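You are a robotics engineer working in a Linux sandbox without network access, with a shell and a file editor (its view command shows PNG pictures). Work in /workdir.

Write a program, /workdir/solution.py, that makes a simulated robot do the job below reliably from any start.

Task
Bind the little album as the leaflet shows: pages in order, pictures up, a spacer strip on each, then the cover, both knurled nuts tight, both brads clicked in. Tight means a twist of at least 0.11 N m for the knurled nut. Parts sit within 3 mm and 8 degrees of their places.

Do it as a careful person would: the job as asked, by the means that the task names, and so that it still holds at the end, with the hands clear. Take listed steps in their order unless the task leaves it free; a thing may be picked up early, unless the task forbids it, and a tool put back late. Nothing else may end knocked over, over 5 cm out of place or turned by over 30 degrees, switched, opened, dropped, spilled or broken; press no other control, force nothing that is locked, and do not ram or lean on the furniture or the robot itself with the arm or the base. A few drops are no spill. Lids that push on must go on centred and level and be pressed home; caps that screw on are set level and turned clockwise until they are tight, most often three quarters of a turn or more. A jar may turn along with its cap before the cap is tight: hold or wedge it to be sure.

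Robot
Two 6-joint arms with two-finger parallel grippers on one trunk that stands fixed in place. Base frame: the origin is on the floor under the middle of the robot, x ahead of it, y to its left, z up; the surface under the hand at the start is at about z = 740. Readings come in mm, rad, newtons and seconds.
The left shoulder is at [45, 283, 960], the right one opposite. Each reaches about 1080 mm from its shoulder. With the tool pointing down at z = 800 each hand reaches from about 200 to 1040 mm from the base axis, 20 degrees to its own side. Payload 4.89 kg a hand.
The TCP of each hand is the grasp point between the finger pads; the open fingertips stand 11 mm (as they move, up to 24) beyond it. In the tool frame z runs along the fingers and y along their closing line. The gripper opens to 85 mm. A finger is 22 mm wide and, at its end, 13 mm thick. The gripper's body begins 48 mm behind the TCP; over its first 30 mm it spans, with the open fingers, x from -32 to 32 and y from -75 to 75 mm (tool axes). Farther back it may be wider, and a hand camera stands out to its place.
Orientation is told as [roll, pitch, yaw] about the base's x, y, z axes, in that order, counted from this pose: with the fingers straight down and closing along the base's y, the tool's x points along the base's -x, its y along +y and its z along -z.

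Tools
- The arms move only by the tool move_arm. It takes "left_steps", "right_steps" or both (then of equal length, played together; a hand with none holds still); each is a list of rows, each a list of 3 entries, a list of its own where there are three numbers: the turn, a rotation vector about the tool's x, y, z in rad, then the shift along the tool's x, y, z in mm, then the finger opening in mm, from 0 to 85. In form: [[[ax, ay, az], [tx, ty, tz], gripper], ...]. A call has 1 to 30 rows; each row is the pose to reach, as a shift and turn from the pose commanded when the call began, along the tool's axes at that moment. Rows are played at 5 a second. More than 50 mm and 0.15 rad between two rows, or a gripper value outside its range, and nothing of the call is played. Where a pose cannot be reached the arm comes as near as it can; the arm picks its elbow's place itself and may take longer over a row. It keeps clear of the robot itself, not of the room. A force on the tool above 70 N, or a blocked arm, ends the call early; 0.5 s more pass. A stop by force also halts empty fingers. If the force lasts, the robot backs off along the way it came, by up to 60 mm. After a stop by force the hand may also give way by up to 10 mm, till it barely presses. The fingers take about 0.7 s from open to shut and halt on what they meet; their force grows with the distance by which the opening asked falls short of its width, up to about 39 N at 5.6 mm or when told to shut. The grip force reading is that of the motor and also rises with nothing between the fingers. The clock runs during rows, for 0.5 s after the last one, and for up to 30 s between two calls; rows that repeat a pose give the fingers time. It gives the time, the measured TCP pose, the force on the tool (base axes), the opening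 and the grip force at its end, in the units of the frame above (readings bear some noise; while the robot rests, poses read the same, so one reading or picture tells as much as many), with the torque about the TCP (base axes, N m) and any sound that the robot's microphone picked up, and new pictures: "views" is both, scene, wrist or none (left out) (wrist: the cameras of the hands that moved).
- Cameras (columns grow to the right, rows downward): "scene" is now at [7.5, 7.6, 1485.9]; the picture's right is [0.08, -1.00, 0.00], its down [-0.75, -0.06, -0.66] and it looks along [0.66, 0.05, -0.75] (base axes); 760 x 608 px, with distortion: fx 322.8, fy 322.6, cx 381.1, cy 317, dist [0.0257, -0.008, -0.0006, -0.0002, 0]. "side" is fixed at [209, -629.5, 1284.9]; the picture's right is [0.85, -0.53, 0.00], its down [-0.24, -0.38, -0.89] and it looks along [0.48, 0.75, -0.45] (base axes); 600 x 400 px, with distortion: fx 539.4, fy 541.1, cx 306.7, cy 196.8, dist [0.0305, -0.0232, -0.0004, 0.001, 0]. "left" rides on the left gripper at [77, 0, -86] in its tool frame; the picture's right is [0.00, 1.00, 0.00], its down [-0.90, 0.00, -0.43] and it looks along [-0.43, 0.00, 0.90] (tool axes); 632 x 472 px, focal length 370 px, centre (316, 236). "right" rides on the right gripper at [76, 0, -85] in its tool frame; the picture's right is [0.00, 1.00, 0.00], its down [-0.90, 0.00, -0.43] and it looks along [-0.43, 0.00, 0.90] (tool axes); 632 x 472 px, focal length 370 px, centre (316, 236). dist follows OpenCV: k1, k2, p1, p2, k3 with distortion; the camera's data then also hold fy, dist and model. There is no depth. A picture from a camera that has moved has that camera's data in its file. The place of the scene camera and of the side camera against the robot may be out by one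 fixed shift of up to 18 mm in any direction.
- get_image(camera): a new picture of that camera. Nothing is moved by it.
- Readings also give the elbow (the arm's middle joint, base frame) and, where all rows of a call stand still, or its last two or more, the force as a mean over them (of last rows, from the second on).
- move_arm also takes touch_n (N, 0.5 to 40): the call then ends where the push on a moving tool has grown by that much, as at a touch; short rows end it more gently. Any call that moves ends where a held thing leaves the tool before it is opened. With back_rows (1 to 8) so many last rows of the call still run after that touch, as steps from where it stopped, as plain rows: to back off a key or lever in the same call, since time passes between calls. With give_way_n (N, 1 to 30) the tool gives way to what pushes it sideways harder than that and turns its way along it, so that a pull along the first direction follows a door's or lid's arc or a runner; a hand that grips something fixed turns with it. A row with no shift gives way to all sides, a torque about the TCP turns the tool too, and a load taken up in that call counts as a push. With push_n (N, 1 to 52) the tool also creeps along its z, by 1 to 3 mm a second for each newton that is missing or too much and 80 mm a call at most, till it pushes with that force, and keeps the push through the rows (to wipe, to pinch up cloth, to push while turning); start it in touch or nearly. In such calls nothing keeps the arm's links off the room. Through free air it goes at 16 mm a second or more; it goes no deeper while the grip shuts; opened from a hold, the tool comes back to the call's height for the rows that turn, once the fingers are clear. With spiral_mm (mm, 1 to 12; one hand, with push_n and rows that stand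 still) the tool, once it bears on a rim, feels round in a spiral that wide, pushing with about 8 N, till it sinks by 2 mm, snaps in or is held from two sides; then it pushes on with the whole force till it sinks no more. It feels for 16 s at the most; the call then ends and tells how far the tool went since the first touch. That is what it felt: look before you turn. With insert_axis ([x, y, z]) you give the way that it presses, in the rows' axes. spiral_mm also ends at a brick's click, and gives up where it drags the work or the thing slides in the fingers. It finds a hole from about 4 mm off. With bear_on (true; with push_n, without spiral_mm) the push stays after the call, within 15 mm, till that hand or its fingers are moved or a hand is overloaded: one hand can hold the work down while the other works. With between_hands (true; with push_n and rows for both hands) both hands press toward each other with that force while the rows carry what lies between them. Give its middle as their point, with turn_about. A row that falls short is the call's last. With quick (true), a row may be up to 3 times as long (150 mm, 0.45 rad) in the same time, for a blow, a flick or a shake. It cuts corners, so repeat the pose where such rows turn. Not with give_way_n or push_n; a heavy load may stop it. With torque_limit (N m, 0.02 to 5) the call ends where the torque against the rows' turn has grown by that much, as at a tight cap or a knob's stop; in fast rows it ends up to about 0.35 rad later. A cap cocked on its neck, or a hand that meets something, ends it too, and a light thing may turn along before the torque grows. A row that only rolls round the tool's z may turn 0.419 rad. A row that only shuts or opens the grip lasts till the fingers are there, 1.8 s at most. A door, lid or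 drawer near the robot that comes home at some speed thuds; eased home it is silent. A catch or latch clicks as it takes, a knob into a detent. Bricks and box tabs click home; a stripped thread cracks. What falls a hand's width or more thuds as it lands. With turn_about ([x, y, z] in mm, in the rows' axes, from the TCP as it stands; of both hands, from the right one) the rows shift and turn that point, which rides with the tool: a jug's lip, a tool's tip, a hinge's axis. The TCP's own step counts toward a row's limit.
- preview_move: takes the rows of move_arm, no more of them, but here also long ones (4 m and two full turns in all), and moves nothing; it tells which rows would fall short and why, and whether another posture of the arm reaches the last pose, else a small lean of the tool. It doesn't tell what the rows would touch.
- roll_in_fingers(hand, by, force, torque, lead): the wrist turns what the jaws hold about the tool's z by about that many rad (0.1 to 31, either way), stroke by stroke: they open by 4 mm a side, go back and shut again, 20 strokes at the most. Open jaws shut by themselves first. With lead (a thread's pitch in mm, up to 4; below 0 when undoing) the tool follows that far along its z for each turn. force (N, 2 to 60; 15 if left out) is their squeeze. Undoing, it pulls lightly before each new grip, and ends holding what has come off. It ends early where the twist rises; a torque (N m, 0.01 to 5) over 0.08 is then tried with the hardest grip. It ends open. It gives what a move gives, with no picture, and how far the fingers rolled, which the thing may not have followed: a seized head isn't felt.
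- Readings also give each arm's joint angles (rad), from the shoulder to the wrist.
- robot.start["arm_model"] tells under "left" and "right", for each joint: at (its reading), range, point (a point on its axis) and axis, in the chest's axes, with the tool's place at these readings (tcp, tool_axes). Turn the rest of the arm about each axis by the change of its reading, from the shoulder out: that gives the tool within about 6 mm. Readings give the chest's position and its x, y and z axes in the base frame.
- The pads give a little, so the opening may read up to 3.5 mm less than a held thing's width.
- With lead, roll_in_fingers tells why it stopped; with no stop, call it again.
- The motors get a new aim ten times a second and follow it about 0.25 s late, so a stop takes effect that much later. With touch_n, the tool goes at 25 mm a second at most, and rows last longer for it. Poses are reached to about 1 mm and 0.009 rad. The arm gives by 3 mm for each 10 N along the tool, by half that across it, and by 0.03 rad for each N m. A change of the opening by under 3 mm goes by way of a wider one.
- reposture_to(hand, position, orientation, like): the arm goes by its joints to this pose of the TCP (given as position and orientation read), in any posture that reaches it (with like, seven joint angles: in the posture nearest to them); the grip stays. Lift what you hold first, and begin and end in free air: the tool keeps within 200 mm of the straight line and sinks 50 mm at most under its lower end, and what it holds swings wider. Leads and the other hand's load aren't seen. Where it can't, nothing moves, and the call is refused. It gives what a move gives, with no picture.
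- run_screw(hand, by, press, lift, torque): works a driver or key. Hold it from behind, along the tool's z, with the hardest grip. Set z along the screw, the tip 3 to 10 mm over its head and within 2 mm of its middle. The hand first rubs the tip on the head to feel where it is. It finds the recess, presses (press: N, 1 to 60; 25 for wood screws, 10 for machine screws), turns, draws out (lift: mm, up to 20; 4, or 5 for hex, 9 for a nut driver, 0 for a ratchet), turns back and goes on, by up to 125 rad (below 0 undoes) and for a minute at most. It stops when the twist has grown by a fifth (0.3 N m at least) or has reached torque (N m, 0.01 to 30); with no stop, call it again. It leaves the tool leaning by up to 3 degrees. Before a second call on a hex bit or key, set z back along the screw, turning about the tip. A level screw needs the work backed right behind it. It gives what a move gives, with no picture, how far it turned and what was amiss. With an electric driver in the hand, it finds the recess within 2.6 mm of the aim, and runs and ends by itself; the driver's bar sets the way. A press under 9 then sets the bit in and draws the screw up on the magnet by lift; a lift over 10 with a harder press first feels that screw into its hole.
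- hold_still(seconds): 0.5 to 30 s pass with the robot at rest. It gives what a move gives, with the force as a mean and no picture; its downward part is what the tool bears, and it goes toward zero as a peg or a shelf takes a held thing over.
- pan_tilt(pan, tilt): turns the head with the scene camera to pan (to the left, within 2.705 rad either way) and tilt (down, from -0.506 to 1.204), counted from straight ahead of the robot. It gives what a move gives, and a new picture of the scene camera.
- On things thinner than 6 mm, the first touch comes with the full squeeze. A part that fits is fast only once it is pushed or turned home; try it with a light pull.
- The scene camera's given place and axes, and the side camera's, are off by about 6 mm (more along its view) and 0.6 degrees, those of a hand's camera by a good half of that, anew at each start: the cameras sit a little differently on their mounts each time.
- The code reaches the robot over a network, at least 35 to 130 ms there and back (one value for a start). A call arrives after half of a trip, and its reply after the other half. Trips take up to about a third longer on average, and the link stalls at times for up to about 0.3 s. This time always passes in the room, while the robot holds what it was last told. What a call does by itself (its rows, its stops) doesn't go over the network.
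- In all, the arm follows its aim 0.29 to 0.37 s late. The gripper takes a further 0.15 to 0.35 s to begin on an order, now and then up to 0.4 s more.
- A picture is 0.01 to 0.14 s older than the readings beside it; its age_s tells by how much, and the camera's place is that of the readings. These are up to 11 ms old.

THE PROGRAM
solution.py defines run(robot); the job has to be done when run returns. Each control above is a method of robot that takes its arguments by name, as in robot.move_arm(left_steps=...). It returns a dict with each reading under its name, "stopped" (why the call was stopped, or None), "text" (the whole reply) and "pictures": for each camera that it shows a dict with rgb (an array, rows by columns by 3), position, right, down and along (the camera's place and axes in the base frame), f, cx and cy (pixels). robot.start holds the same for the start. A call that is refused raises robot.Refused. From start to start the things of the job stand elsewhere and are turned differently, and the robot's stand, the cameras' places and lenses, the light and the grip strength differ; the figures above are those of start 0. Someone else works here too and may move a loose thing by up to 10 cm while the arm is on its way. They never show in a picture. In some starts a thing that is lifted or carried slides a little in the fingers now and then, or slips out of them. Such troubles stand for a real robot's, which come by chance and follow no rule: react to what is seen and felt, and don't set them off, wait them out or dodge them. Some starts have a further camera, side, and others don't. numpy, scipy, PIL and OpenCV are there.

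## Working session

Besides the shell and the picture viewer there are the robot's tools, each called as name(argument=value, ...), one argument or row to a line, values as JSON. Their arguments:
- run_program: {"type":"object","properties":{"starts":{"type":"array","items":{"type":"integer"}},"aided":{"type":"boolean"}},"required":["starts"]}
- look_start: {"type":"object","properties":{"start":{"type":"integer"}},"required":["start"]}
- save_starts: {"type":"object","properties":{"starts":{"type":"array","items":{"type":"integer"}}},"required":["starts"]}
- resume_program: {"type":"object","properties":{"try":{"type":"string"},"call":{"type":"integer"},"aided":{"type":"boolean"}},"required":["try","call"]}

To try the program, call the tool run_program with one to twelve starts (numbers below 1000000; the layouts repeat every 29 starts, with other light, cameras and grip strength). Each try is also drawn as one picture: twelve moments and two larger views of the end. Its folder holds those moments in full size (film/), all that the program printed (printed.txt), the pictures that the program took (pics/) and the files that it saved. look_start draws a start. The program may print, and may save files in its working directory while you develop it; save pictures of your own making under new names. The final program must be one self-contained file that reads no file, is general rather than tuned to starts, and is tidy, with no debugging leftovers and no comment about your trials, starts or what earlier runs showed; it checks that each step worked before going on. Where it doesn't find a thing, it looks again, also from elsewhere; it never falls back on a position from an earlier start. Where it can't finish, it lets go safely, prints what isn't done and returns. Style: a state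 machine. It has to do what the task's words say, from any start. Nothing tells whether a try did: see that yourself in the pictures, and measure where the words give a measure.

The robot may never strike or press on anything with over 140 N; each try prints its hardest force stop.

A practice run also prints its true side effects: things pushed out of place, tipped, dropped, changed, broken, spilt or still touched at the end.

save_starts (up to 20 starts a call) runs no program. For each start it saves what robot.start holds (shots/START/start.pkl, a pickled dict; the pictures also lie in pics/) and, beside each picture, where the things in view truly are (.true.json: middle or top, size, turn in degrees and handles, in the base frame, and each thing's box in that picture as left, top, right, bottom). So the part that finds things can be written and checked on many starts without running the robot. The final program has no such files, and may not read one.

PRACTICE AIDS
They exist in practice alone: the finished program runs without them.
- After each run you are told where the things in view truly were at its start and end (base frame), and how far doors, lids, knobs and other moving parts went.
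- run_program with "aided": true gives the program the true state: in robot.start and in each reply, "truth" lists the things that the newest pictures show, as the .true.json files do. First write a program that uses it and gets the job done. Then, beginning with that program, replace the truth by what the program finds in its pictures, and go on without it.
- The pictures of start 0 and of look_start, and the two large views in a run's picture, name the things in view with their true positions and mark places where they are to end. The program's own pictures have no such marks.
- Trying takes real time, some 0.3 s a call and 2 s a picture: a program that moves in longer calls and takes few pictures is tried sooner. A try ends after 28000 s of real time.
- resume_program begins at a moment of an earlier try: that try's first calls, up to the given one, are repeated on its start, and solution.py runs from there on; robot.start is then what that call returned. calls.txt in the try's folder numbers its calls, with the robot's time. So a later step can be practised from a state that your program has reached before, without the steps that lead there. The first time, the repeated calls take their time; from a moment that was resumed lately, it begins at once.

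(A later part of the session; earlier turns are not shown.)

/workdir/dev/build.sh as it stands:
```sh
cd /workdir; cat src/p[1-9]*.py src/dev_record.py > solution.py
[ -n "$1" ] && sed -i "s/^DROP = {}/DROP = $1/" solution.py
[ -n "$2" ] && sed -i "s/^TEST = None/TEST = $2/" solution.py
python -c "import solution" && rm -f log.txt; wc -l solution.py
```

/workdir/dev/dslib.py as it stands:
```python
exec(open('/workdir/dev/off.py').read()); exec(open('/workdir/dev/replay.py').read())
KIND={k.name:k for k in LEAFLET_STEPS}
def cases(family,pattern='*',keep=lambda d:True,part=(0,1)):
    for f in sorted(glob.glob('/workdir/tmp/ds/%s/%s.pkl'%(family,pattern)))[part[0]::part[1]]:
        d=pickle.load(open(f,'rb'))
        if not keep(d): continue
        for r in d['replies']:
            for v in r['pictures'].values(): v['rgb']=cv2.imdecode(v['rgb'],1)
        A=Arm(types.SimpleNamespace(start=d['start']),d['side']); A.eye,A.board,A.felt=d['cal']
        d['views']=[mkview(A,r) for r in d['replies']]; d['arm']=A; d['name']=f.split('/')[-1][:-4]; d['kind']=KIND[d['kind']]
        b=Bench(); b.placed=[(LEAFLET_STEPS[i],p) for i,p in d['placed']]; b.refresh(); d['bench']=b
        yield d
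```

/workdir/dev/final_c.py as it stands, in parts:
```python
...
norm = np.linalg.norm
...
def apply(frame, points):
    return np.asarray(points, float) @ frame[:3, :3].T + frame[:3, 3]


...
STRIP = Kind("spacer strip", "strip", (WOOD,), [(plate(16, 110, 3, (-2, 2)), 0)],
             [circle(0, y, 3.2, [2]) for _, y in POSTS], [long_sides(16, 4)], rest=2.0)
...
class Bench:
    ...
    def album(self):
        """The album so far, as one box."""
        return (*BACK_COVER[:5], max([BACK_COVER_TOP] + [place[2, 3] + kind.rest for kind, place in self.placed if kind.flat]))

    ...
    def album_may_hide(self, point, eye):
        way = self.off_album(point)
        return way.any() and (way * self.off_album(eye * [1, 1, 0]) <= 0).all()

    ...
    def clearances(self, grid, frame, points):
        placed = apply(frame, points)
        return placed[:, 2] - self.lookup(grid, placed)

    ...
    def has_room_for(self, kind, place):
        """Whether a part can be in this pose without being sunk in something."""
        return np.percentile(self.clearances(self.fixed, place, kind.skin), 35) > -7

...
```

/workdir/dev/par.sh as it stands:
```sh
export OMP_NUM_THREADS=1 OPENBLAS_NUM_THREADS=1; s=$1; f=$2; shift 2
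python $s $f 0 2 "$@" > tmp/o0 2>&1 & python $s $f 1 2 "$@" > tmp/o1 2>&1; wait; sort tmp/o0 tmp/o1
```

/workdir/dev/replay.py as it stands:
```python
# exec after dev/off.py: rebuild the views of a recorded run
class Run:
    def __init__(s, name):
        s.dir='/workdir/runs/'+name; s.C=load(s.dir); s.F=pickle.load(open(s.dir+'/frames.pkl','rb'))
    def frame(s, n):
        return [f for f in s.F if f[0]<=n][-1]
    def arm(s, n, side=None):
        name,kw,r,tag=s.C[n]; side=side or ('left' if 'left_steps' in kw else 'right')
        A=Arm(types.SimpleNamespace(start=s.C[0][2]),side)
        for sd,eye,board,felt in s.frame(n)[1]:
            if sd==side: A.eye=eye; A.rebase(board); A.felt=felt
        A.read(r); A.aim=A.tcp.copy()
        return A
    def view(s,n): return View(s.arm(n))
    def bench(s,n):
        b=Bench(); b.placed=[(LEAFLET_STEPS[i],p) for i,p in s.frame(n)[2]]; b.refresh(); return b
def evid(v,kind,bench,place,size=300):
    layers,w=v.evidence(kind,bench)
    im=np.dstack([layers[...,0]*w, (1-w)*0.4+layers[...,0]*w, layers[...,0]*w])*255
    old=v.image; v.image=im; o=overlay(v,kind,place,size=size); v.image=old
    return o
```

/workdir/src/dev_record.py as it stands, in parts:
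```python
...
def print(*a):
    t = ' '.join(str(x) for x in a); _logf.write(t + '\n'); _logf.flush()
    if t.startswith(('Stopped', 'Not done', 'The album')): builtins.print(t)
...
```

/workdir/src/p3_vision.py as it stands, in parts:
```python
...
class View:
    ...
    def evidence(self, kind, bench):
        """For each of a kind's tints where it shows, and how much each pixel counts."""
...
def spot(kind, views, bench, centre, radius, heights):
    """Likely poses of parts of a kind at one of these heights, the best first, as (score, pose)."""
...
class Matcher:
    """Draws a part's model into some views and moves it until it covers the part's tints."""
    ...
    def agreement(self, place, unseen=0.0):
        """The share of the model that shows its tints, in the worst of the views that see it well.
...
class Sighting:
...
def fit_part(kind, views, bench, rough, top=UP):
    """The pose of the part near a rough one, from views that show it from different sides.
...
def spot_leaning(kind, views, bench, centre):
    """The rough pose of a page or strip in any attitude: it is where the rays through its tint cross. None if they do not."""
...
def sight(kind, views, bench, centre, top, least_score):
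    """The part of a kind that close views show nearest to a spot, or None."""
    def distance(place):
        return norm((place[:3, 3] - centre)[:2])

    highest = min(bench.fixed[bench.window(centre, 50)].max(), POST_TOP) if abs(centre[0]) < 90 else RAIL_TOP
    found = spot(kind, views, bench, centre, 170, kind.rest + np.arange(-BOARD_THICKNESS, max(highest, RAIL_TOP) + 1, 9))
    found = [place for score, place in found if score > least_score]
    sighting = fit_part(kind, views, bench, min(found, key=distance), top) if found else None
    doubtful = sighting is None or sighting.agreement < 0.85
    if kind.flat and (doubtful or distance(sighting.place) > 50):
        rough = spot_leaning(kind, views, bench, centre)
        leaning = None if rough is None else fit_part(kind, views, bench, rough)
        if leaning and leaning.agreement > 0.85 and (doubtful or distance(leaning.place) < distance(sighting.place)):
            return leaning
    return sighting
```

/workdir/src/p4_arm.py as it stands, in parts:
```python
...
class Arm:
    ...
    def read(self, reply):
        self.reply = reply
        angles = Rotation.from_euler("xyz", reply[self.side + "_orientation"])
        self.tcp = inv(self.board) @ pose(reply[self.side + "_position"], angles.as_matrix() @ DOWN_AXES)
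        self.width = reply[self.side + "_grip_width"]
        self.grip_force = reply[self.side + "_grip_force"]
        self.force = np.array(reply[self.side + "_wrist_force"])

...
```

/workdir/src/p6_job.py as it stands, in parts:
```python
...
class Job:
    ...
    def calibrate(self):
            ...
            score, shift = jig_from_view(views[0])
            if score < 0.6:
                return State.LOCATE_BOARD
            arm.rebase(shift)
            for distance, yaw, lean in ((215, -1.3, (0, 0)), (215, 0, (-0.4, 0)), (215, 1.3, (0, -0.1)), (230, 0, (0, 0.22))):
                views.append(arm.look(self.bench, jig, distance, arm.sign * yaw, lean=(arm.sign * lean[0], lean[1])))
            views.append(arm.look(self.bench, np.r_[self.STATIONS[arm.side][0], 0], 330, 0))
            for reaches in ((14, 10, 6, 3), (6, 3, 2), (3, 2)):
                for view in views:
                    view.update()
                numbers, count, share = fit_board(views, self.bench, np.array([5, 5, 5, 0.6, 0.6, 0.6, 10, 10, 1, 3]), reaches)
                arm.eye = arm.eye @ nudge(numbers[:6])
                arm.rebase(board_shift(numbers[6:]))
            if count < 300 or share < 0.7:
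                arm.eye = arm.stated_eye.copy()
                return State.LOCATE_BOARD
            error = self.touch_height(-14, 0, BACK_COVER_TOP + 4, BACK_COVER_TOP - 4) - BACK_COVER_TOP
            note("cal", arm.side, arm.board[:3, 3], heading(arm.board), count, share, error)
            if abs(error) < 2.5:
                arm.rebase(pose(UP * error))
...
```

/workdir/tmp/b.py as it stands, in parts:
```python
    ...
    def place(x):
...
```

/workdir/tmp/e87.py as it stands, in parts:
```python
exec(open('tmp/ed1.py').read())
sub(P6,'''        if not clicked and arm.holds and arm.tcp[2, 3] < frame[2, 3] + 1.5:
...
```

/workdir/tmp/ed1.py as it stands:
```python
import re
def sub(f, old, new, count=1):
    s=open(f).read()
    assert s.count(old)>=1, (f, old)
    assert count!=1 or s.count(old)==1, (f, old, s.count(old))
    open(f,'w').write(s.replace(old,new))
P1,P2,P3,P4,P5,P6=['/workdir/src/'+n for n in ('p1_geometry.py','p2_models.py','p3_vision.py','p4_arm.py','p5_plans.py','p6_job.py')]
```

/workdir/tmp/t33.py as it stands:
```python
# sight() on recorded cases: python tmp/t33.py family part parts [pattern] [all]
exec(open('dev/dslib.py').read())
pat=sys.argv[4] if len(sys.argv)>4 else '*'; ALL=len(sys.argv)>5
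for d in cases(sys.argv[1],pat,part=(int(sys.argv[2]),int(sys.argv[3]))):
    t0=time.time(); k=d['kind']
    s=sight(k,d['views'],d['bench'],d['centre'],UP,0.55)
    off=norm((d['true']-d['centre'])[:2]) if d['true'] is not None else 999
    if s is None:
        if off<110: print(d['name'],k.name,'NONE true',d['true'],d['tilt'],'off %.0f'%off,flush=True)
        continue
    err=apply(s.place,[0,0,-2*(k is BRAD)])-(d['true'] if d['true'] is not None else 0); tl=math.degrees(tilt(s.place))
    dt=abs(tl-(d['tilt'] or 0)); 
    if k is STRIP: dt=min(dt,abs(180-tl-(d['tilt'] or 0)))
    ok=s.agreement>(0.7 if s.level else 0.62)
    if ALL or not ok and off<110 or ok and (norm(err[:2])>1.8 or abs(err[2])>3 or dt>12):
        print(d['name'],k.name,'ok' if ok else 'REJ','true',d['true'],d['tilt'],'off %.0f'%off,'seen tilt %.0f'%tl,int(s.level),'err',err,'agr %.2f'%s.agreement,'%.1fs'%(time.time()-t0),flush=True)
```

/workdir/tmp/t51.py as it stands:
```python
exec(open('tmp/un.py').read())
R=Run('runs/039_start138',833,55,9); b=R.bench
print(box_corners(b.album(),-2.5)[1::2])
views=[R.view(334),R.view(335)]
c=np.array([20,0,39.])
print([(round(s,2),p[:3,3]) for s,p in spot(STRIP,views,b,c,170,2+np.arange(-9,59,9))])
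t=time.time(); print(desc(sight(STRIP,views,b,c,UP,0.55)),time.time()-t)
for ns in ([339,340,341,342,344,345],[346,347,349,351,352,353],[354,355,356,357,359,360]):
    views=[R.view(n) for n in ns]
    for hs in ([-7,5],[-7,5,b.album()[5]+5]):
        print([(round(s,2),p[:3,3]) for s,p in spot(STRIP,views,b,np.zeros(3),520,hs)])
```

View /workdir/tmp/m.png

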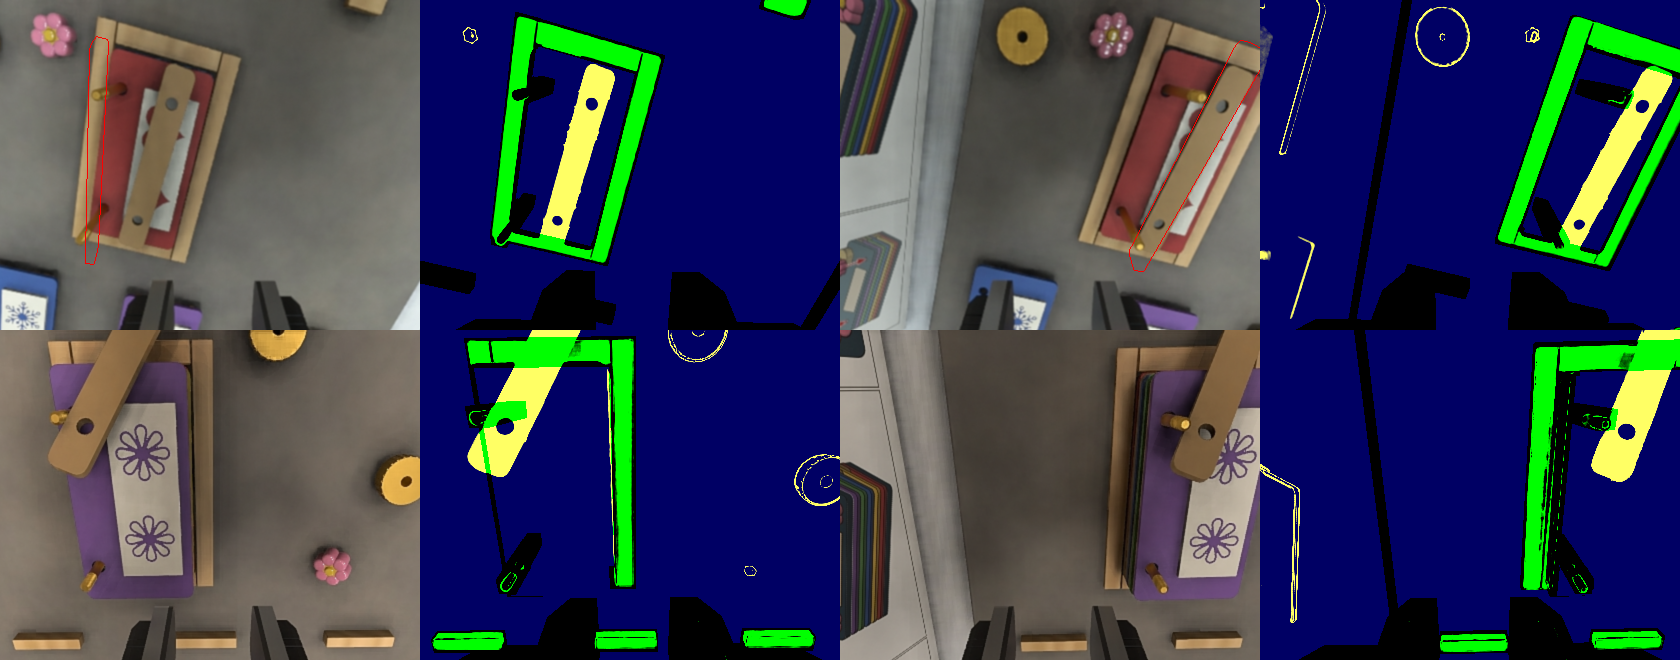

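```bash
cd /workdir && cat > tmp/t54.py <<'EOF'
exec(open('dev/dslib.py').read())
for d in cases('strip','026_start64_0355'):
    b=d['bench']; views=d['views']; c=d['centre']
    r=spot_leaning(STRIP,views,b,c); g=fit_part(STRIP,views,b,r); print(r[:3],'\n',g.place[:3], b.has_room_for(STRIP,g.place), np.percentile(b.clearances(b.fixed,g.place,STRIP.skin),[10,35,50]), Matcher(STRIP,views,b,r).agreement(g.place),Matcher(STRIP,views,b,g.place).agreement(g.place))
    f=spot(STRIP,views,b,c,170,2+np.arange(-9,59,9)); g=fit_part(STRIP,views,b,f[0][1]); print(g.place[:3],np.percentile(b.clearances(b.fixed,g.place,STRIP.skin),[10,35,50]), d['true'], b.album())
EOF
python tmp/t54.py
```

```text
[[  0.9    0.4    0.19  -3.63]
 [ -0.21   0.76  -0.61 -58.47]
 [ -0.39   0.51   0.77  36.56]] 
 [[  0.92   0.38   0.01  -3.93]
 [ -0.3    0.75  -0.6  -58.87]
 [ -0.24   0.55   0.8   36.92]] True [ 4.49 13.3  18.37] 0.0 0.8628477454185486
[[ -0.91  -0.41   0.13  -3.68]
 [  0.26  -0.77  -0.58 -58.86]
 [  0.33  -0.5    0.8   36.76]] [ 3.36 13.88 17.93] [ -3.61 -58.82  36.  ] (0, 0, 57, 111, 0, np.float64(36.7))
```

```bash
cd /workdir && python - <<'EOF'
exec(open('tmp/ed1.py').read())
sub(P3, '''        for view in views:
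            layers, weight = view.evidence(kind, bench)
            if bench.album_may_hide(near[:3, 3], view.camera[:3, 3]):
''', '''        upper_half = np.r_[near[:2, 3], np.percentile(apply(near, kind.skin)[:, 2], 70)]
        for view in views:
            layers, weight = view.evidence(kind, bench)
            if bench.album_may_hide(upper_half, view.camera[:3, 3]):
''')
sub(P3, '''    found = [place for score, place in found if score > least_score]
    sighting = fit_part(kind, views, bench, min(found, key=distance), top) if found else None
''', '''    found = sorted((pair for pair in found if pair[0] > least_score), key=lambda pair: distance(pair[1]) - 100 * pair[0])
    sighting = fit_part(kind, views, bench, found[0][1], top) if found else None
''')
EOF
cat > tmp/t33n.py <<'EOF'
exec(open('tmp/t33.py').read().replace("part=(int","keep=lambda d:norm(d['centre'][:2])<100 and d['tilt'] is not None and (d['tilt']>3 or norm(d['true'][:2])<75),part=(int"))
EOF
python tmp/t51.py | sed -n 2,3p; time sh dev/par.sh tmp/t33n.py strip '0[23]*' > tmp/new2_strip.txt; python - <<'EOF'
a={l.split()[0]:l for l in open('tmp/base_strip.txt')}; b={l.split()[0]:l for l in open('tmp/new2_strip.txt')}
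for k in sorted(b):
    if k not in a or b[k].split()[3]!='ok': print('NEW ',b[k][:170].strip())
EOF
```

```text
 [-26.   53.   36.7]
 [ 26.  -53.   36.7]
NEW  021_start43_0095 spacer strip ok true [ 41.76 -17.98   4.9 ] 23 off 4 seen tilt 0 1 err [0.15 0.49 1.8 ] agr 0.85 9.9s
NEW  026_start68_0237 spacer strip ok true [ 12.34 -29.07  38.9 ] 50 off 30 seen tilt 52 0 err [ 0.78 16.42  0.06] agr 0.90 9.5s
NEW  026_start68_0262 spacer strip ok true [ 12.34 -29.07  38.9 ] 49 off 31 seen tilt 51 0 err [ 1.   16.06 -0.1 ] agr 0.91 11.1s
NEW  026_start68_0287 spacer strip ok true [ 11.73 -28.47  38.9 ] 49 off 32 seen tilt 51 0 err [ 1.02 17.76 -0.32] agr 0.90 7.7s
NEW  026_start68_0299 spacer strip ok true [ 11.72 -27.47  38.9 ] 50 off 30 seen tilt 52 0 err [ 1.53 16.51  0.17] agr 0.91 8.6s
real	4m20.882s
user	8m3.617s
sys	0m5.004s
```

```bash
cd /workdir && sh dev/build.sh "{'page':0.6,'strip':0.8,'nut':0.5,'brad':0.5}"; cat dev/odd.sh; cat dev/brief.py | head -30; du -sh runs; df -h . | tail -1
```

```text
1949 solution.py
cd /workdir; python dev/brief.py "$@" | sed 's/([^)]*)//g' | grep -v ": F \(SURVEY F \)\?\(~0\.[0-9]* \)\?P C \(St @*K\|Th @*Ti K\|Cl @*<snap#[0-9]*> K\) *\(B[-0-9.,]* *\)\?$" | grep -v "^LOC CAL $" | cut -c1-250
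# one line per step of a run: the states it went through, with what is worth noting
import sys,re
for run in sys.argv[1:]:
    print('==',run); line=''; 
    AB=dict(FIND='F',PLAN='',PICK='P',CARRY='C',STACK='St',CHECK='K',SET_ASIDE='ASIDE',DRAG='DRAG',SHOVE='',SURVEY='SURVEY',THREAD='Th',TIGHTEN='Ti',CLICK='Cl',LOCATE_BOARD='LOC',CALIBRATE='CAL',FINISH='FIN',GIVE_UP='GIVEUP')
    for l in open('/workdir/runs/'+run+'/log.txt'):
        w=l.split()
        if not w: continue
        if w[0]=='NEXT_STEP': print(line); line=w[-1]+' '
        elif w[0] in AB:
            if not line.split()[1:] and len(w)>2: line+=w[1][:6]+': '
            line+=AB[w[0]]+' ' if AB[w[0]] else ''
        elif l.startswith('   #'):
            if 'spiral_mm' in l: line+='@'
            if 'left the tool' in l: line+='LOST'+w[0]+' '
            m=re.search(r"heard: ([a-z ,]+)",l)
            if m: line+='<'+m.group(1)+w[0]+'> '
            if 'fell short' in l or 'falls short' in l or 'could not' in l: line+='SHORT'+w[0]+' '
        elif l.startswith(' * shove'): line+='DRAG ' if 'True' in l else 'PUSH '
        elif l.startswith(' * check'): line+='(%s) '%re.sub(r'\s+',' ',l.split(' ',5)[5].strip())
        elif l.startswith(' * board'):
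            v=[float(x) for x in re.search(r'\[(.*)\]',l).group(1).split()]
            if abs(v[0])+abs(v[1])>0.9: line+='B%.1f,%.1f '%(v[0],v[1])
        elif l.startswith(' * seen') and 'False' in l: line+='~%s '%re.search(r'tilt (\S+)',l).group(1)
        elif l.startswith(('Stopped','Traceback','The album','cpu')): line+=l.strip()+' '
    print(line)
9.0G	runs
/dev/vda        252G   12G   70G  15% /
```

run_program(
  starts=[22,24,26,27,28,25],
  aided=true,
)

```text
start 22: the program ran to its end; ended at 1200 s after 510 calls; force stops 0; side effects: none; picture: runs/040_start22/film.png
truly, at the start (base frame, mm): red page middle [801.0, 350.0, 761.0], turned -90.0 degrees; spacer strip middle [827.0, -344.0, 747.0], turned 72.0 degrees; yellow page middle [698.0, 207.0, 761.0], turned -90.0 degrees; spacer strip middle [894.0, -317.0, 749.0], turned -76.0 degrees; blue page middle [904.0, 207.0, 761.0], turned -90.0 degrees; spacer strip middle [736.0, 115.0, 751.0], turned 0.0 degrees; green page middle [698.0, 350.0, 761.0], turned -90.0 degrees; spacer strip middle [669.0, -193.0, 751.0], turned 144.0 degrees; purple page middle [801.0, 207.0, 761.0], turned -90.0 degrees; spacer strip middle [694.0, -282.0, 751.0], turned 179.0 degrees; front cover middle [904.0, 350.0, 761.0], turned -90.0 degrees; knurled nut middle [765.0, -374.0, 746.0], turned 66.0 degrees; knurled nut middle [880.0, -127.0, 755.0], turned 10.0 degrees; daisy brad middle [620.0, 58.0, 747.0], turned 166.0 degrees; daisy brad middle [925.0, -229.0, 757.0], turned -174.0 degrees; album project board middle [793.0, 55.0, 750.0], turned -90.0 degrees
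truly, at the end (base frame, mm): red page middle [833.0, 54.0, 758.0], turned -90.0 degrees; spacer strip middle [852.0, 55.0, 788.0], turned 90.0 degrees; yellow page middle [833.0, 55.0, 765.0], turned -90.0 degrees; spacer strip middle [853.0, 54.0, 781.0], turned -89.0 degrees; blue page middle [833.0, 53.0, 772.0], turned -90.0 degrees; spacer strip middle [853.0, 54.0, 760.0], turned -90.0 degrees; green page middle [833.0, 55.0, 779.0], turned -90.0 degrees; spacer strip middle [852.0, 55.0, 767.0], turned 90.0 degrees; purple page middle [833.0, 55.0, 786.0], turned -90.0 degrees; spacer strip middle [853.0, 53.0, 774.0], turned -90.0 degrees; front cover middle [833.0, 55.0, 792.0], turned -90.0 degrees; knurled nut middle [853.0, 18.0, 801.0], turned 104.0 degrees; knurled nut middle [853.0, 90.0, 801.0], turned -82.0 degrees; daisy brad middle [819.0, 14.0, 798.0], turned 150.0 degrees; daisy brad middle [819.0, 96.0, 798.0], turned -150.0 degrees; folded teal baby t-shirt middle [807.0, -606.0, 770.0], turned -89.0 degrees
The album is bound.

start 24: the program ran to its end; ended at 1665 s after 701 calls; force stops 0; side effects: none; picture: runs/040_start24/film.png
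truly, at the start (base frame, mm): red page middle [801.0, 200.0, 761.0], turned -90.0 degrees; spacer strip middle [807.0, -470.0, 749.0], turned -65.0 degrees; yellow page middle [698.0, 57.0, 761.0], turned -90.0 degrees; spacer strip middle [917.0, -92.0, 751.0], turned -65.0 degrees; blue page middle [904.0, 57.0, 761.0], turned -90.0 degrees; spacer strip middle [704.0, -241.0, 756.0], turned -112.0 degrees; green page middle [698.0, 200.0, 761.0], turned -90.0 degrees; spacer strip middle [895.0, -293.0, 757.0], turned 143.0 degrees; purple page middle [801.0, 57.0, 761.0], turned -90.0 degrees; spacer strip middle [932.0, -392.0, 751.0], turned -169.0 degrees; front cover middle [904.0, 200.0, 761.0], turned -90.0 degrees; knurled nut middle [701.0, -446.0, 755.0], turned -174.0 degrees; knurled nut middle [941.0, -271.0, 755.0], turned 77.0 degrees; daisy brad middle [680.0, -149.0, 757.0], turned -132.0 degrees; daisy brad middle [904.0, -473.0, 748.0], turned -130.0 degrees; album project board middle [793.0, -95.0, 750.0], turned -90.0 degrees
truly, at the end (base frame, mm): red page middle [834.0, -97.0, 758.0], turned -89.0 degrees; spacer strip middle [854.0, -97.0, 788.0], turned -89.0 degrees; yellow page middle [835.0, -95.0, 765.0], turned -89.0 degrees; spacer strip middle [853.0, -96.0, 760.0], turned 91.0 degrees; blue page middle [835.0, -95.0, 772.0], turned -89.0 degrees; spacer strip middle [853.0, -97.0, 767.0], turned -90.0 degrees; green page middle [834.0, -96.0, 779.0], turned -90.0 degrees; spacer strip middle [853.0, -95.0, 774.0], turned -89.0 degrees; purple page middle [834.0, -96.0, 786.0], turned -89.0 degrees; spacer strip middle [853.0, -96.0, 781.0], turned -89.0 degrees; front cover middle [834.0, -96.0, 793.0], turned -90.0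 degrees; knurled nut middle [854.0, -60.0, 801.0], turned 113.0 degrees; knurled nut middle [854.0, -132.0, 801.0], turned -3.0 degrees; daisy brad middle [820.0, -137.0, 798.0], turned 89.0 degrees; daisy brad middle [819.0, -55.0, 798.0], turned 31.0 degrees; folded teal baby t-shirt middle [808.0, -756.0, 770.0], turned -89.0 degrees
The album is bound.

start 26: the program ran to its end; ended at 1455 s after 623 calls; force stops 0; side effects: none; picture: runs/040_start26/film.png
truly, at the start (base frame, mm): red page middle [801.0, 400.0, 761.0], turned -90.0 degrees; spacer strip middle [820.0, -247.0, 751.0], turned 129.0 degrees; yellow page middle [698.0, 257.0, 761.0], turned -90.0 degrees; spacer strip middle [681.0, 112.0, 751.0], turned 67.0 degrees; blue page middle [904.0, 257.0, 761.0], turned -90.0 degrees; spacer strip middle [734.0, 53.0, 751.0], turned -162.0 degrees; green page middle [698.0, 400.0, 761.0], turned -90.0 degrees; spacer strip middle [714.0, -67.0, 751.0], turned -99.0 degrees; purple page middle [801.0, 257.0, 761.0], turned -90.0 degrees; spacer strip middle [940.0, 57.0, 751.0], turned 63.0 degrees; front cover middle [904.0, 400.0, 761.0], turned -90.0 degrees; knurled nut middle [1013.0, -157.0, 746.0], turned -9.0 degrees; knurled nut middle [668.0, -179.0, 755.0], turned -107.0 degrees; daisy brad middle [949.0, -39.0, 757.0], turned -122.0 degrees; daisy brad middle [807.0, -145.0, 757.0], turned -99.0 degrees; album project board middle [793.0, 105.0, 750.0], turned -90.0 degrees
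truly, at the end (base frame, mm): red page middle [833.0, 105.0, 758.0], turned -90.0 degrees; spacer strip middle [854.0, 104.0, 788.0], turned 90.0 degrees; yellow page middle [833.0, 104.0, 765.0], turned -90.0 degrees; spacer strip middle [853.0, 105.0, 774.0], turned 90.0 degrees; blue page middle [834.0, 104.0, 772.0], turned -90.0 degrees; spacer strip middle [853.0, 105.0, 760.0], turned -90.0 degrees; green page middle [834.0, 105.0, 779.0], turned -90.0 degrees; spacer strip middle [854.0, 105.0, 781.0], turned -90.0 degrees; purple page middle [834.0, 104.0, 786.0], turned -90.0 degrees; spacer strip middle [852.0, 104.0, 767.0], turned 90.0 degrees; front cover middle [833.0, 105.0, 793.0], turned -90.0 degrees; knurled nut middle [853.0, 140.0, 801.0], turned -120.0 degrees; knurled nut middle [853.0, 68.0, 801.0], turned -168.0 degrees; daisy brad middle [819.0, 64.0, 798.0], turned 149.0 degrees; daisy brad middle [819.0, 146.0, 798.0], turned -89.0 degrees; folded teal baby t-shirt middle [807.0, -556.0, 770.0], turned -89.0 degrees
The album is bound.

start 27: the program ran to its end; ended at 2018 s after 786 calls; force stops 0; side effects: none; picture: runs/040_start27/film.png
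truly, at the start (base frame, mm): red page middle [801.0, 350.0, 761.0], turned -90.0 degrees; spacer strip middle [697.0, -62.0, 757.0], turned -83.0 degrees; yellow page middle [698.0, 207.0, 761.0], turned -90.0 degrees; spacer strip middle [652.0, 57.0, 751.0], turned -85.0 degrees; blue page middle [904.0, 207.0, 761.0], turned -90.0 degrees; spacer strip middle [904.0, -308.0, 750.0], turned 62.0 degrees; green page middle [698.0, 350.0, 761.0], turned -90.0 degrees; spacer strip middle [890.0, -69.0, 757.0], turned 146.0 degrees; purple page middle [801.0, 207.0, 761.0], turned -90.0 degrees; spacer strip middle [732.0, -345.0, 747.0], turned -54.0 degrees; front cover middle [904.0, 350.0, 761.0], turned -90.0 degrees; knurled nut middle [939.0, 24.0, 755.0], turned -122.0 degrees; knurled nut middle [830.0, -176.0, 755.0], turned 119.0 degrees; daisy brad middle [964.0, -226.0, 748.0], turned 55.0 degrees; daisy brad middle [770.0, 5.0, 757.0], turned -89.0 degrees; album project board middle [793.0, 55.0, 750.0], turned -90.0 degrees
truly, at the end (base frame, mm): red page middle [829.0, 54.0, 758.0], turned -91.0 degrees; spacer strip middle [849.0, 54.0, 767.0], turned -89.0 degrees; yellow page middle [829.0, 54.0, 765.0], turned -89.0 degrees; spacer strip middle [849.0, 54.0, 774.0], turned -89.0 degrees; blue page middle [828.0, 53.0, 772.0], turned -89.0 degrees; spacer strip middle [849.0, 54.0, 781.0], turned 91.0 degrees; green page middle [830.0, 54.0, 779.0], turned -90.0 degrees; spacer strip middle [849.0, 53.0, 760.0], turned -90.0 degrees; purple page middle [829.0, 53.0, 786.0], turned -89.0 degrees; spacer strip middle [849.0, 54.0, 788.0], turned -90.0 degrees; front cover middle [830.0, 53.0, 793.0], turned -89.0 degrees; knurled nut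 middle [780.0, 40.0, 755.0], turned 22.0 degrees; knurled nut middle [849.0, 18.0, 802.0], turned 49.0 degrees; daisy brad middle [965.0, -224.0, 747.0], turned 48.0 degrees; daisy brad middle [763.0, 4.0, 756.0], turned -84.0 degrees; folded teal baby t-shirt middle [807.0, -606.0, 770.0], turned -89.0 degrees
Stopped in PLAN: the knurled nut could not be put in its place
Not done: knurled nut, daisy brad, daisy brad

start 28: the program ran to its end; ended at 1403 s after 605 calls; force stops 0; side effects: none; picture: runs/040_start28/film.png
truly, at the start (base frame, mm): red page middle [701.0, 350.0, 761.0], turned -90.0 degrees; spacer strip middle [726.0, -148.0, 751.0], turned 119.0 degrees; yellow page middle [598.0, 207.0, 761.0], turned -90.0 degrees; spacer strip middle [694.0, -347.0, 747.0], turned -118.0 degrees; blue page middle [804.0, 207.0, 761.0], turned -90.0 degrees; spacer strip middle [827.0, -257.0, 751.0], turned 84.0 degrees; green page middle [598.0, 350.0, 761.0], turned -90.0 degrees; spacer strip middle [560.0, -178.0, 751.0], turned -34.0 degrees; purple page middle [701.0, 207.0, 761.0], turned -90.0 degrees; spacer strip middle [585.0, 73.0, 751.0], turned 75.0 degrees; front cover middle [804.0, 350.0, 761.0], turned -90.0 degrees; knurled nut middle [739.0, -91.0, 755.0], turned 88.0 degrees; knurled nut middle [574.0, -212.0, 755.0], turned -47.0 degrees; daisy brad middle [662.0, 54.0, 757.0], turned -130.0 degrees; daisy brad middle [770.0, -33.0, 757.0], turned 112.0 degrees; album project board middle [693.0, 55.0, 750.0], turned -90.0 degrees
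truly, at the end (base frame, mm): red page middle [732.0, 56.0, 758.0], turned -90.0 degrees; spacer strip middle [752.0, 55.0, 767.0], turned 90.0 degrees; yellow page middle [732.0, 56.0, 765.0], turned -90.0 degrees; spacer strip middle [753.0, 55.0, 788.0], turned -89.0 degrees; blue page middle [733.0, 55.0, 772.0], turned -90.0 degrees; spacer strip middle [752.0, 56.0, 781.0], turned 90.0 degrees; green page middle [732.0, 56.0, 779.0], turned -90.0 degrees; spacer strip middle [752.0, 56.0, 774.0], turned -90.0 degrees; purple page middle [732.0, 56.0, 786.0], turned -90.0 degrees; spacer strip middle [752.0, 56.0, 760.0], turned 91.0 degrees; front cover middle [733.0, 55.0, 792.0], turned -89.0 degrees; knurled nut middle [753.0, 20.0, 801.0], turned 27.0 degrees; knurled nut middle [753.0, 92.0, 801.0], turned 73.0 degrees; daisy brad middle [719.0, 95.0, 798.0], turned -149.0 degrees; daisy brad middle [720.0, 13.0, 798.0], turned -150.0 degrees; folded teal baby t-shirt middle [707.0, -606.0, 770.0], turned -89.0 degrees
The album is bound.

start 25: the program ran to its end; ended at 1279 s after 538 calls; force stops 0; side effects: none; picture: runs/040_start25/film.png
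truly, at the start (base frame, mm): red page middle [701.0, 400.0, 761.0], turned -90.0 degrees; spacer strip middle [557.0, 135.0, 751.0], turned -117.0 degrees; yellow page middle [598.0, 257.0, 761.0], turned -90.0 degrees; spacer strip middle [576.0, -79.0, 758.0], turned 139.0 degrees; blue page middle [804.0, 257.0, 761.0], turned -90.0 degrees; spacer strip middle [647.0, 63.0, 751.0], turned -102.0 degrees; green page middle [598.0, 400.0, 761.0], turned -90.0 degrees; spacer strip middle [855.0, -200.0, 751.0], turned -59.0 degrees; purple page middle [701.0, 257.0, 761.0], turned -90.0 degrees; spacer strip middle [770.0, -309.0, 742.0], turned 29.0 degrees; front cover middle [804.0, 400.0, 761.0], turned -90.0 degrees; knurled nut middle [709.0, -161.0, 755.0], turned 29.0 degrees; knurled nut middle [597.0, -187.0, 755.0], turned 159.0 degrees; daisy brad middle [548.0, 21.0, 757.0], turned -26.0 degrees; daisy brad middle [831.0, 44.0, 757.0], turned 43.0 degrees; album project board middle [693.0, 105.0, 750.0], turned -90.0 degrees
truly, at the end (base frame, mm): red page middle [733.0, 105.0, 758.0], turned -90.0 degrees; spacer strip middle [752.0, 105.0, 767.0], turned -90.0 degrees; yellow page middle [733.0, 106.0, 765.0], turned -91.0 degrees; spacer strip middle [752.0, 106.0, 774.0], turned 90.0 degrees; blue page middle [732.0, 105.0, 772.0], turned -90.0 degrees; spacer strip middle [752.0, 106.0, 760.0], turned -91.0 degrees; green page middle [733.0, 105.0, 779.0], turned -90.0 degrees; spacer strip middle [752.0, 105.0, 781.0], turned -90.0 degrees; purple page middle [733.0, 105.0, 786.0], turned -90.0 degrees; spacer strip middle [753.0, 106.0, 788.0], turned 90.0 degrees; front cover middle [733.0, 105.0, 793.0], turned -90.0 degrees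; knurled nut middle [753.0, 141.0, 801.0], turned -42.0 degrees; knurled nut middle [752.0, 69.0, 801.0], turned 117.0 degrees; daisy brad middle [719.0, 146.0, 798.0], turned -32.0 degrees; daisy brad middle [719.0, 64.0, 798.0], turned 150.0 degrees; folded teal baby t-shirt middle [707.0, -556.0, 770.0], turned -89.0 degrees
The album is bound.
```

```bash
cd /workdir && python dev/brief.py 040_start27 | tail -3 | cut -c1-900; grep -v "^   #" runs/040_start27/log.txt | tail -150 | grep -v "^FIND\|^PLAN" | cut -c1-175 | head -64
```

```text
#503 front: F P C LOST#513 K (17.500 [-3.09 -1.91] 0.013 0.927) F ~0.41 P ASIDE F P C St @K (-0.600 [ 1.67 -1. ] 0.000 0.936) 
#561 knurle: F SURVEY F P ASIDE F P C LOST#591 F P C LOST#603 F ~0.05 P C Th @Ti K (0.300 [ 0.34 -0.65] 0.000 0.983) 
#683 knurle: F F SURVEY F P F P F P F P F P F P F P F P F P F P F P F P F P F P F Traceback (most recent call last): Stopped in PLAN: the knurled nut could not be put in its place GIVEUP cpu 399.45043729900004 
 * plan right at [-88.65  11.39  27.12] ang [-0.78  0.    0.  ] w 22.3 open 34.3 cost 0.3 -> seat [ 20. -36.  52.] yaw 0.00 tilt 0.00
PICK knurled nut #596
 * before [ 0.26 -0.26  0.  ] 0.000 0.990
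CARRY knurled nut #602
The knurled nut slipped out of the fingers.
 * seen knurled nut at [  -3.19 -226.96   13.08] yaw -0.00 tilt 0.05 level False agr 0.97
 * seen knurled nut at [  -2.13 -231.06    6.  ] yaw 2.35 tilt 0.00 level True agr 0.98
 * plan right at [  -2.13 -231.06   27.11] ang [0.77 0.   0.  ] w 22.4 open 34.4 cost 0.3 -> seat [ 20. -36.  52.] yaw 2.09 tilt 0.00
PICK knurled nut #610
 * before [-0.08 -0.44  0.  ] 0.000 0.972
CARRY knurled nut #617
 * in hand [-0.77 -0.    0.  ] 0.000 0.974 89.476 14.153
THREAD knurled nut #621
TIGHTEN knurled nut #627
 * stroke 0 -2.850
 * stroke 0 -2.851
 * stroke 0 -2.850
 * stroke 0 -2.853
 * stroke 0 -2.850
 * stroke 0 -2.857
 * stroke 1 0.757
 * stroke 2 0.137
 * stroke 3 0.877
The knurled nut is tight: it resists 0.19 N m.
CHECK knurled nut #678
 * board [ 0.41 -0.11 -0.   -0.  ] 119 1.000
 * check knurled nut 0.300 [ 0.34 -0.65] 0.000 0.983
NEXT_STEP knurled nut #683
 * seen knurled nut None
SURVEY knurled nut #685
 * survey knurled nut [(0.85, array([-55.5, -11.5]))]
 * survey daisy brad [(0.99, array([ 133.5, -278.5])), (0.97, array([-63. , -50.5]))]
 * seen knurled nut at [-55.6  -13.51   6.  ] yaw 3.14 tilt 3.14 level True agr 0.87
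 * plan right at [-72.88  -8.88  25.21] ang [-0.26 -0.19 -0.72] w 22.3 open 28.3 cost 11.3 -> ASIDE [-90.    10.    13.09] yaw 2.11 tilt 1.64
PICK knurled nut #695
 * before [-0.83  1.15  0.  ] 0.000 0.841
The knurled nut was not gripped well.
 * seen knurled nut at [-49.97 -16.01   6.  ] yaw 3.14 tilt 3.14 level True agr 0.87
 * plan right at [-67.26 -20.65  25.21] ang [ 0.26  0.19 -0.72] w 22.3 open 34.3 cost 6.7 -> ASIDE [-90.    10.    14.88] yaw -0.54 tilt 1.64
PICK knurled nut #704
 * before [-1.22 -0.31  0.  ] 0.000 0.812
The knurled nut was not reached: the fingers touched something.
 * seen knurled nut at [-50.09 -16.67   6.  ] yaw -1.57 tilt 3.14 level True agr 0.88
 * plan right at [-58.77 -16.71  26.52] ang [ 0.   0.  -0.4] w 22.4 open 34.4 cost 3.5 -> ASIDE [-90.    10.    17.79] yaw -2.62 tilt 1.99
PICK knurled nut #710
 * before [-0.63  0.29  0.  ] 0.000 0.902
The knurled nut was not reached: the fingers touched something.
 * seen knurled nut at [-50.16 -16.79   6.  ] yaw 3.14 tilt 3.14 level True agr 0.88
 * plan right at [-67.45 -21.42  25.21] ang [ 0.26  0.19 -0.72] w 22.3 open 34.3 cost 12.6 -> ASIDE [-90.    10.    13.09] yaw 2.63 tilt 1.64
PICK knurled nut #716
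 * before [-0.86  0.3   0.  ] 0.000 0.834
The knurled nut was not reached: the fingers touched something.
 * seen knurled nut at [-50.17 -15.95   6.  ] yaw 3.14 tilt 3.14 level True agr 0.88
 * plan right at [-67.45 -11.32  25.21] ang [-0.26 -0.19 -0.72] w 22.3 open 34.3 cost 12.6 -> ASIDE [-90.    10.    14.88] yaw -1.06 tilt 1.64
PICK knurled nut #722
 * before [-0.68 -0.06  0.  ] 0.000 0.844
The knurled nut was not reached: the fingers touched something.
 * seen knurled nut at [-49.87 -16.15   6.  ] yaw 3.14 tilt 3.14 level True agr 0.89
 * plan right at [-58.55 -16.15  26.52] ang [-0.  -0.  -0.4] w 22.4 open 34.4 cost 9.5 -> ASIDE [-90.    10.    17.79] yaw -1.05 tilt 1.99
PICK knurled nut #728
 * before [-1.02 -0.17  0.  ] 0.000 0.900
The knurled nut was not reached: the fingers touched something.
 * seen knurled nut at [-49.94 -17.01   6.  ] yaw -0.81 tilt 3.14 level True agr 0.87
 * plan right at [-62.32 -23.77  26.52] ang [ 0.5   0.19 -0.35] w 22.3 open 34.3 cost 10.2 -> ASIDE [-90.    10.    14.04] yaw 0.54 tilt 1.99
```

```bash
cd /workdir && python dev/rec.py runs/040_start27 3 0.9 - 693 694 695 702 703 704 >/dev/null; grep "^   #\(69[5-9]\|70[0-9]\) " runs/040_start27/log.txt | cut -c1-190; grep " \* board" runs/040_start27/log.txt | cut -c1-60 | tr '\n' ';'
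```

```text
   #695 t1628 r n13 g28 {'views': 'wrist'} [754.2, 45.4, 819.4] [-0.002, -0.747, -0.256] w 28.0 0.1 F [1.1, -0.5, 0.3] Tz 0.01 
   #696 t1629 r n2 g28  [754.9, 45.3, 818.6] [0.0, -0.756, -0.258] w 28.0 0.1 F [0.2, -0.2, 1.2] Tz 0.02 
   #697 t1633 r n15 g28 {'touch_n': 3} [754.7, 44.8, 774.8] [0.0, -0.756, -0.258] w 28.0 0.1 F [-0.3, -0.3, -0.1] Tz -0.03 
   #698 t1634 r n2 g28  [756.0, 44.9, 774.3] [-0.002, -0.748, -0.257] w 28.0 0.1 F [0.3, -0.1, 0.1] Tz 0.0 
   #699 t1635 r n1 g0  [754.9, 45.6, 776.6] [0.0, -0.749, -0.258] w 0.1 12.8 F [-3.1, 0.6, 4.6] Tz 0.0 
   #700 t1637 r n1 g30  [754.8, 45.6, 776.7] [-0.002, -0.747, -0.257] w 30.1 0.0 F [0.7, 0.5, -0.9] Tz 0.02 
   #701 t1639 r n4 g30  [756.5, 46.9, 822.4] [-0.002, -0.747, -0.257] w 30.1 0.0 F [1.1, 0.1, 0.0] Tz -0.02 
   #702 t1641 r n7 g28 {'views': 'wrist'} [810.6, 51.4, 859.1] [0.218, -0.213, -0.822] w 27.5 0.0 F [-1.1, 0.4, -1.0] Tz 0.03 
   #703 t1642 r n4 g28 {'views': 'wrist'} [734.6, -25.1, 837.7] [0.218, -0.208, -0.82] w 27.5 0.0 F [0.4, 0.3, 0.6] Tz 0.01 
   #704 t1663 r n13 g34 {'views': 'wrist'} [762.4, 35.8, 822.7] [0.002, -0.75, 0.263] w 34.6 0.2 F [-0.3, -0.2, -0.3] Tz -0.02 
   #705 t1664 r n2 g34  [761.4, 33.9, 823.1] [0.002, -0.75, 0.263] w 34.6 0.1 F [0.0, -0.9, -0.3] Tz -0.03 
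   #706 t1668 r n17 g34 {'touch_n': 3} [761.3, 32.7, 784.7] [0.0, -0.753, 0.264] w 34.6 0.1 F [-0.5, 0.1, 0.6] Tz -0.03 ['stopped in row 16 (right hand): the force on the tool changed by as 
   #707 t1669 r n3 g34  [761.8, 32.7, 826.7] [0.002, -0.75, 0.264] w 34.6 0.1 F [0.0, -0.3, -0.1] Tz 0.01 
   #708 t1671 r n5 g28 {'views': 'wrist'} [790.9, 93.5, 849.1] [0.0, -0.3, 0.003] w 27.7 0.1 F [-0.6, 0.5, 0.2] Tz 0.02 
   #709 t1672 r n4 g28 {'views': 'wrist'} [787.9, -15.3, 850.9] [0.002, -0.3, 0.003] w 27.7 0.0 F [-0.3, 0.3, -0.8] Tz 0.02 
 * board [-3.86 -1.97 -0.    0.16] 143 0.894; * board [-0.04  0.17 -0.   -0.04] 111 1.000; * board [-0.6   0.75 -0.   -0.03] 144 0.941; * board [-0.16  0.02  0.    0.01] 137 0.986; * board [-0.04  3.36 -0.    0.25] 157 0.994; * board [ 0.02  0.11 -0.    0.03] 117 1.000; * board [-0.08 -0.19 -0.   -0.01] 173 1.000; * board [-0.33 -0.11  0.    0.02] 159 0.994; * board [-0.11 -0.35 -0.   -0.03] 154 1.000; * board [-0.02 -0.31  0.    0.03] 162 1.000; * board [-0.46 -0.32 -0.    0.03] 63 0.984; * board [ 0.35 -2.78  0.   -0.09] 175 0.994; * board [ 0.28 -0.51  0.    0.04] 157 0.975; * board [ 0.21 -0.36 -0.    0.  ] 144 0.993; * board [ 0.18 -0.26  0.   -0.01] 138 1.000; * board [ 0.01  0.02  0.   -0.03] 175 1.000; * board [ 0.15 -0.43  0.    0.07] 128 1.000; * board [ 0.02 -0.16 -0.    0.14] 74 0.974; * board [ 0.04 -0.13  0.    0.03] 175 1.000; * board [ 0.41 -0.11 -0.   -0.  ] 119 1.000;
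```

View /workdir/tmp/m.png

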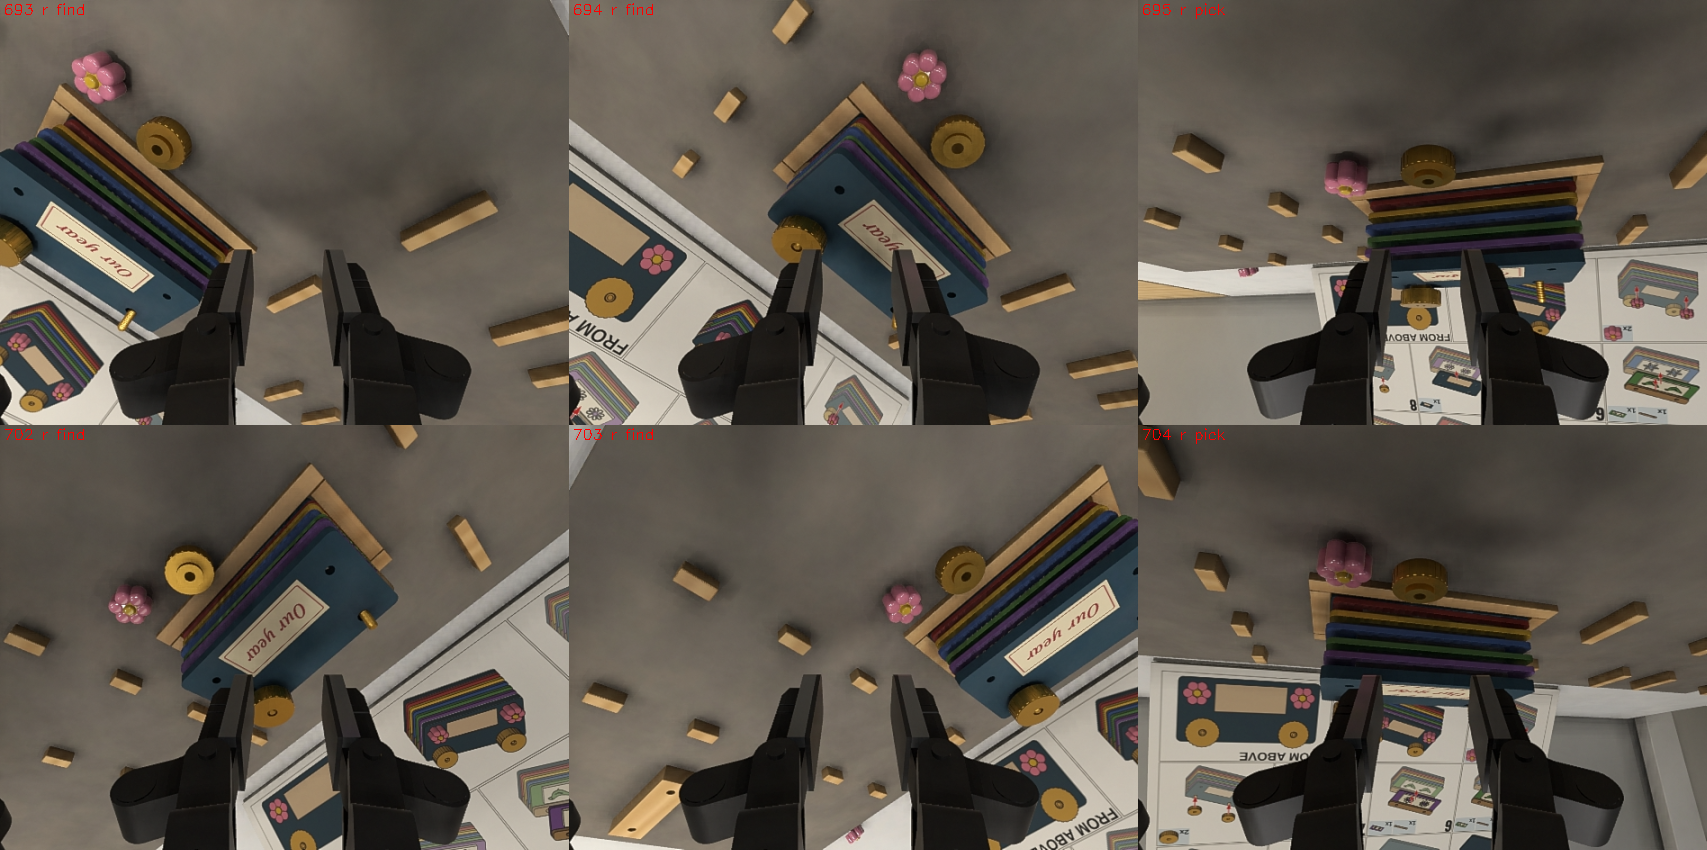

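```bash
cd /workdir && cat dev/replay.py | cut -c1-200 | head -30; sed -n 8,30p dev/off.py | cut -c1-160
```

```text
# exec after dev/off.py: rebuild the views of a recorded run
class Run:
    def __init__(s, name):
        s.dir='/workdir/runs/'+name; s.C=load(s.dir); s.F=pickle.load(open(s.dir+'/frames.pkl','rb'))
    def frame(s, n):
        return [f for f in s.F if f[0]<=n][-1]
    def arm(s, n, side=None):
        name,kw,r,tag=s.C[n]; side=side or ('left' if 'left_steps' in kw else 'right')
        A=Arm(types.SimpleNamespace(start=s.C[0][2]),side)
        for sd,eye,board,felt in s.frame(n)[1]:
            if sd==side: A.eye=eye; A.rebase(board); A.felt=felt
        A.read(r); A.aim=A.tcp.copy()
        return A
    def view(s,n): return View(s.arm(n))
    def bench(s,n):
        b=Bench(); b.placed=[(LEAFLET_STEPS[i],p) for i,p in s.frame(n)[2]]; b.refresh(); return b
def evid(v,kind,bench,place,size=300):
    layers,w=v.evidence(kind,bench)
    im=np.dstack([layers[...,0]*w, (1-w)*0.4+layers[...,0]*w, layers[...,0]*w])*255
    old=v.image; v.image=im; o=overlay(v,kind,place,size=size); v.image=old
    return o
    known={}
    for n,kw,r,tag in C:
        for t in r.get('truth') or []: known[t['name']]=t
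    return np.array(known['purple page']['centre'])+[32,-152,-12.]
def overlay(v,kind,place,crop=True,size=300):
    im=cv2.resize(np.clip(v.image,0,255).astype(np.uint8),None,fx=3,fy=3,interpolation=cv2.INTER_CUBIC)
    for p in [p for p,_ in kind.solids]+kind.marks:
        cv2.polylines(im,[cv2.convexHull(np.round((v.project(apply(place,p))*3+1)*16).astype(np.int32))],True,(0,255,0),1,cv2.LINE_AA,4)
    if not crop: return im
    uv=v.project(apply(place,np.vstack([p for p,_ in kind.solids])))*3; c=(uv.min(0)+uv.max(0))/2; h=(uv.max(0)-uv.min(0)).max()/2+40
    return cv2.resize(cv2.getRectSubPix(im,(int(2*h),)*2,tuple(c)),(size,size),interpolation=cv2.INTER_AREA)
def dataset(fam):
    D=pickle.load(open(f'/workdir/tmp/data_{fam}.pkl','rb'))
    for d in D:
        A=Arm(types.SimpleNamespace(start=d['start']),d['side']); A.eye,A.board,A.felt=d['cal']
        d['views']=[mkview(A,r) for r in d['replies']]
    return D
def cropat(v,im,c,r,size=200):
    uv=v.project(c); h=int(r*v.focal/norm(c-v.camera[:3,3]))
    return cv2.resize(cv2.getRectSubPix(im,(2*h,2*h),tuple(uv)),(size,size),interpolation=cv2.INTER_NEAREST)
```

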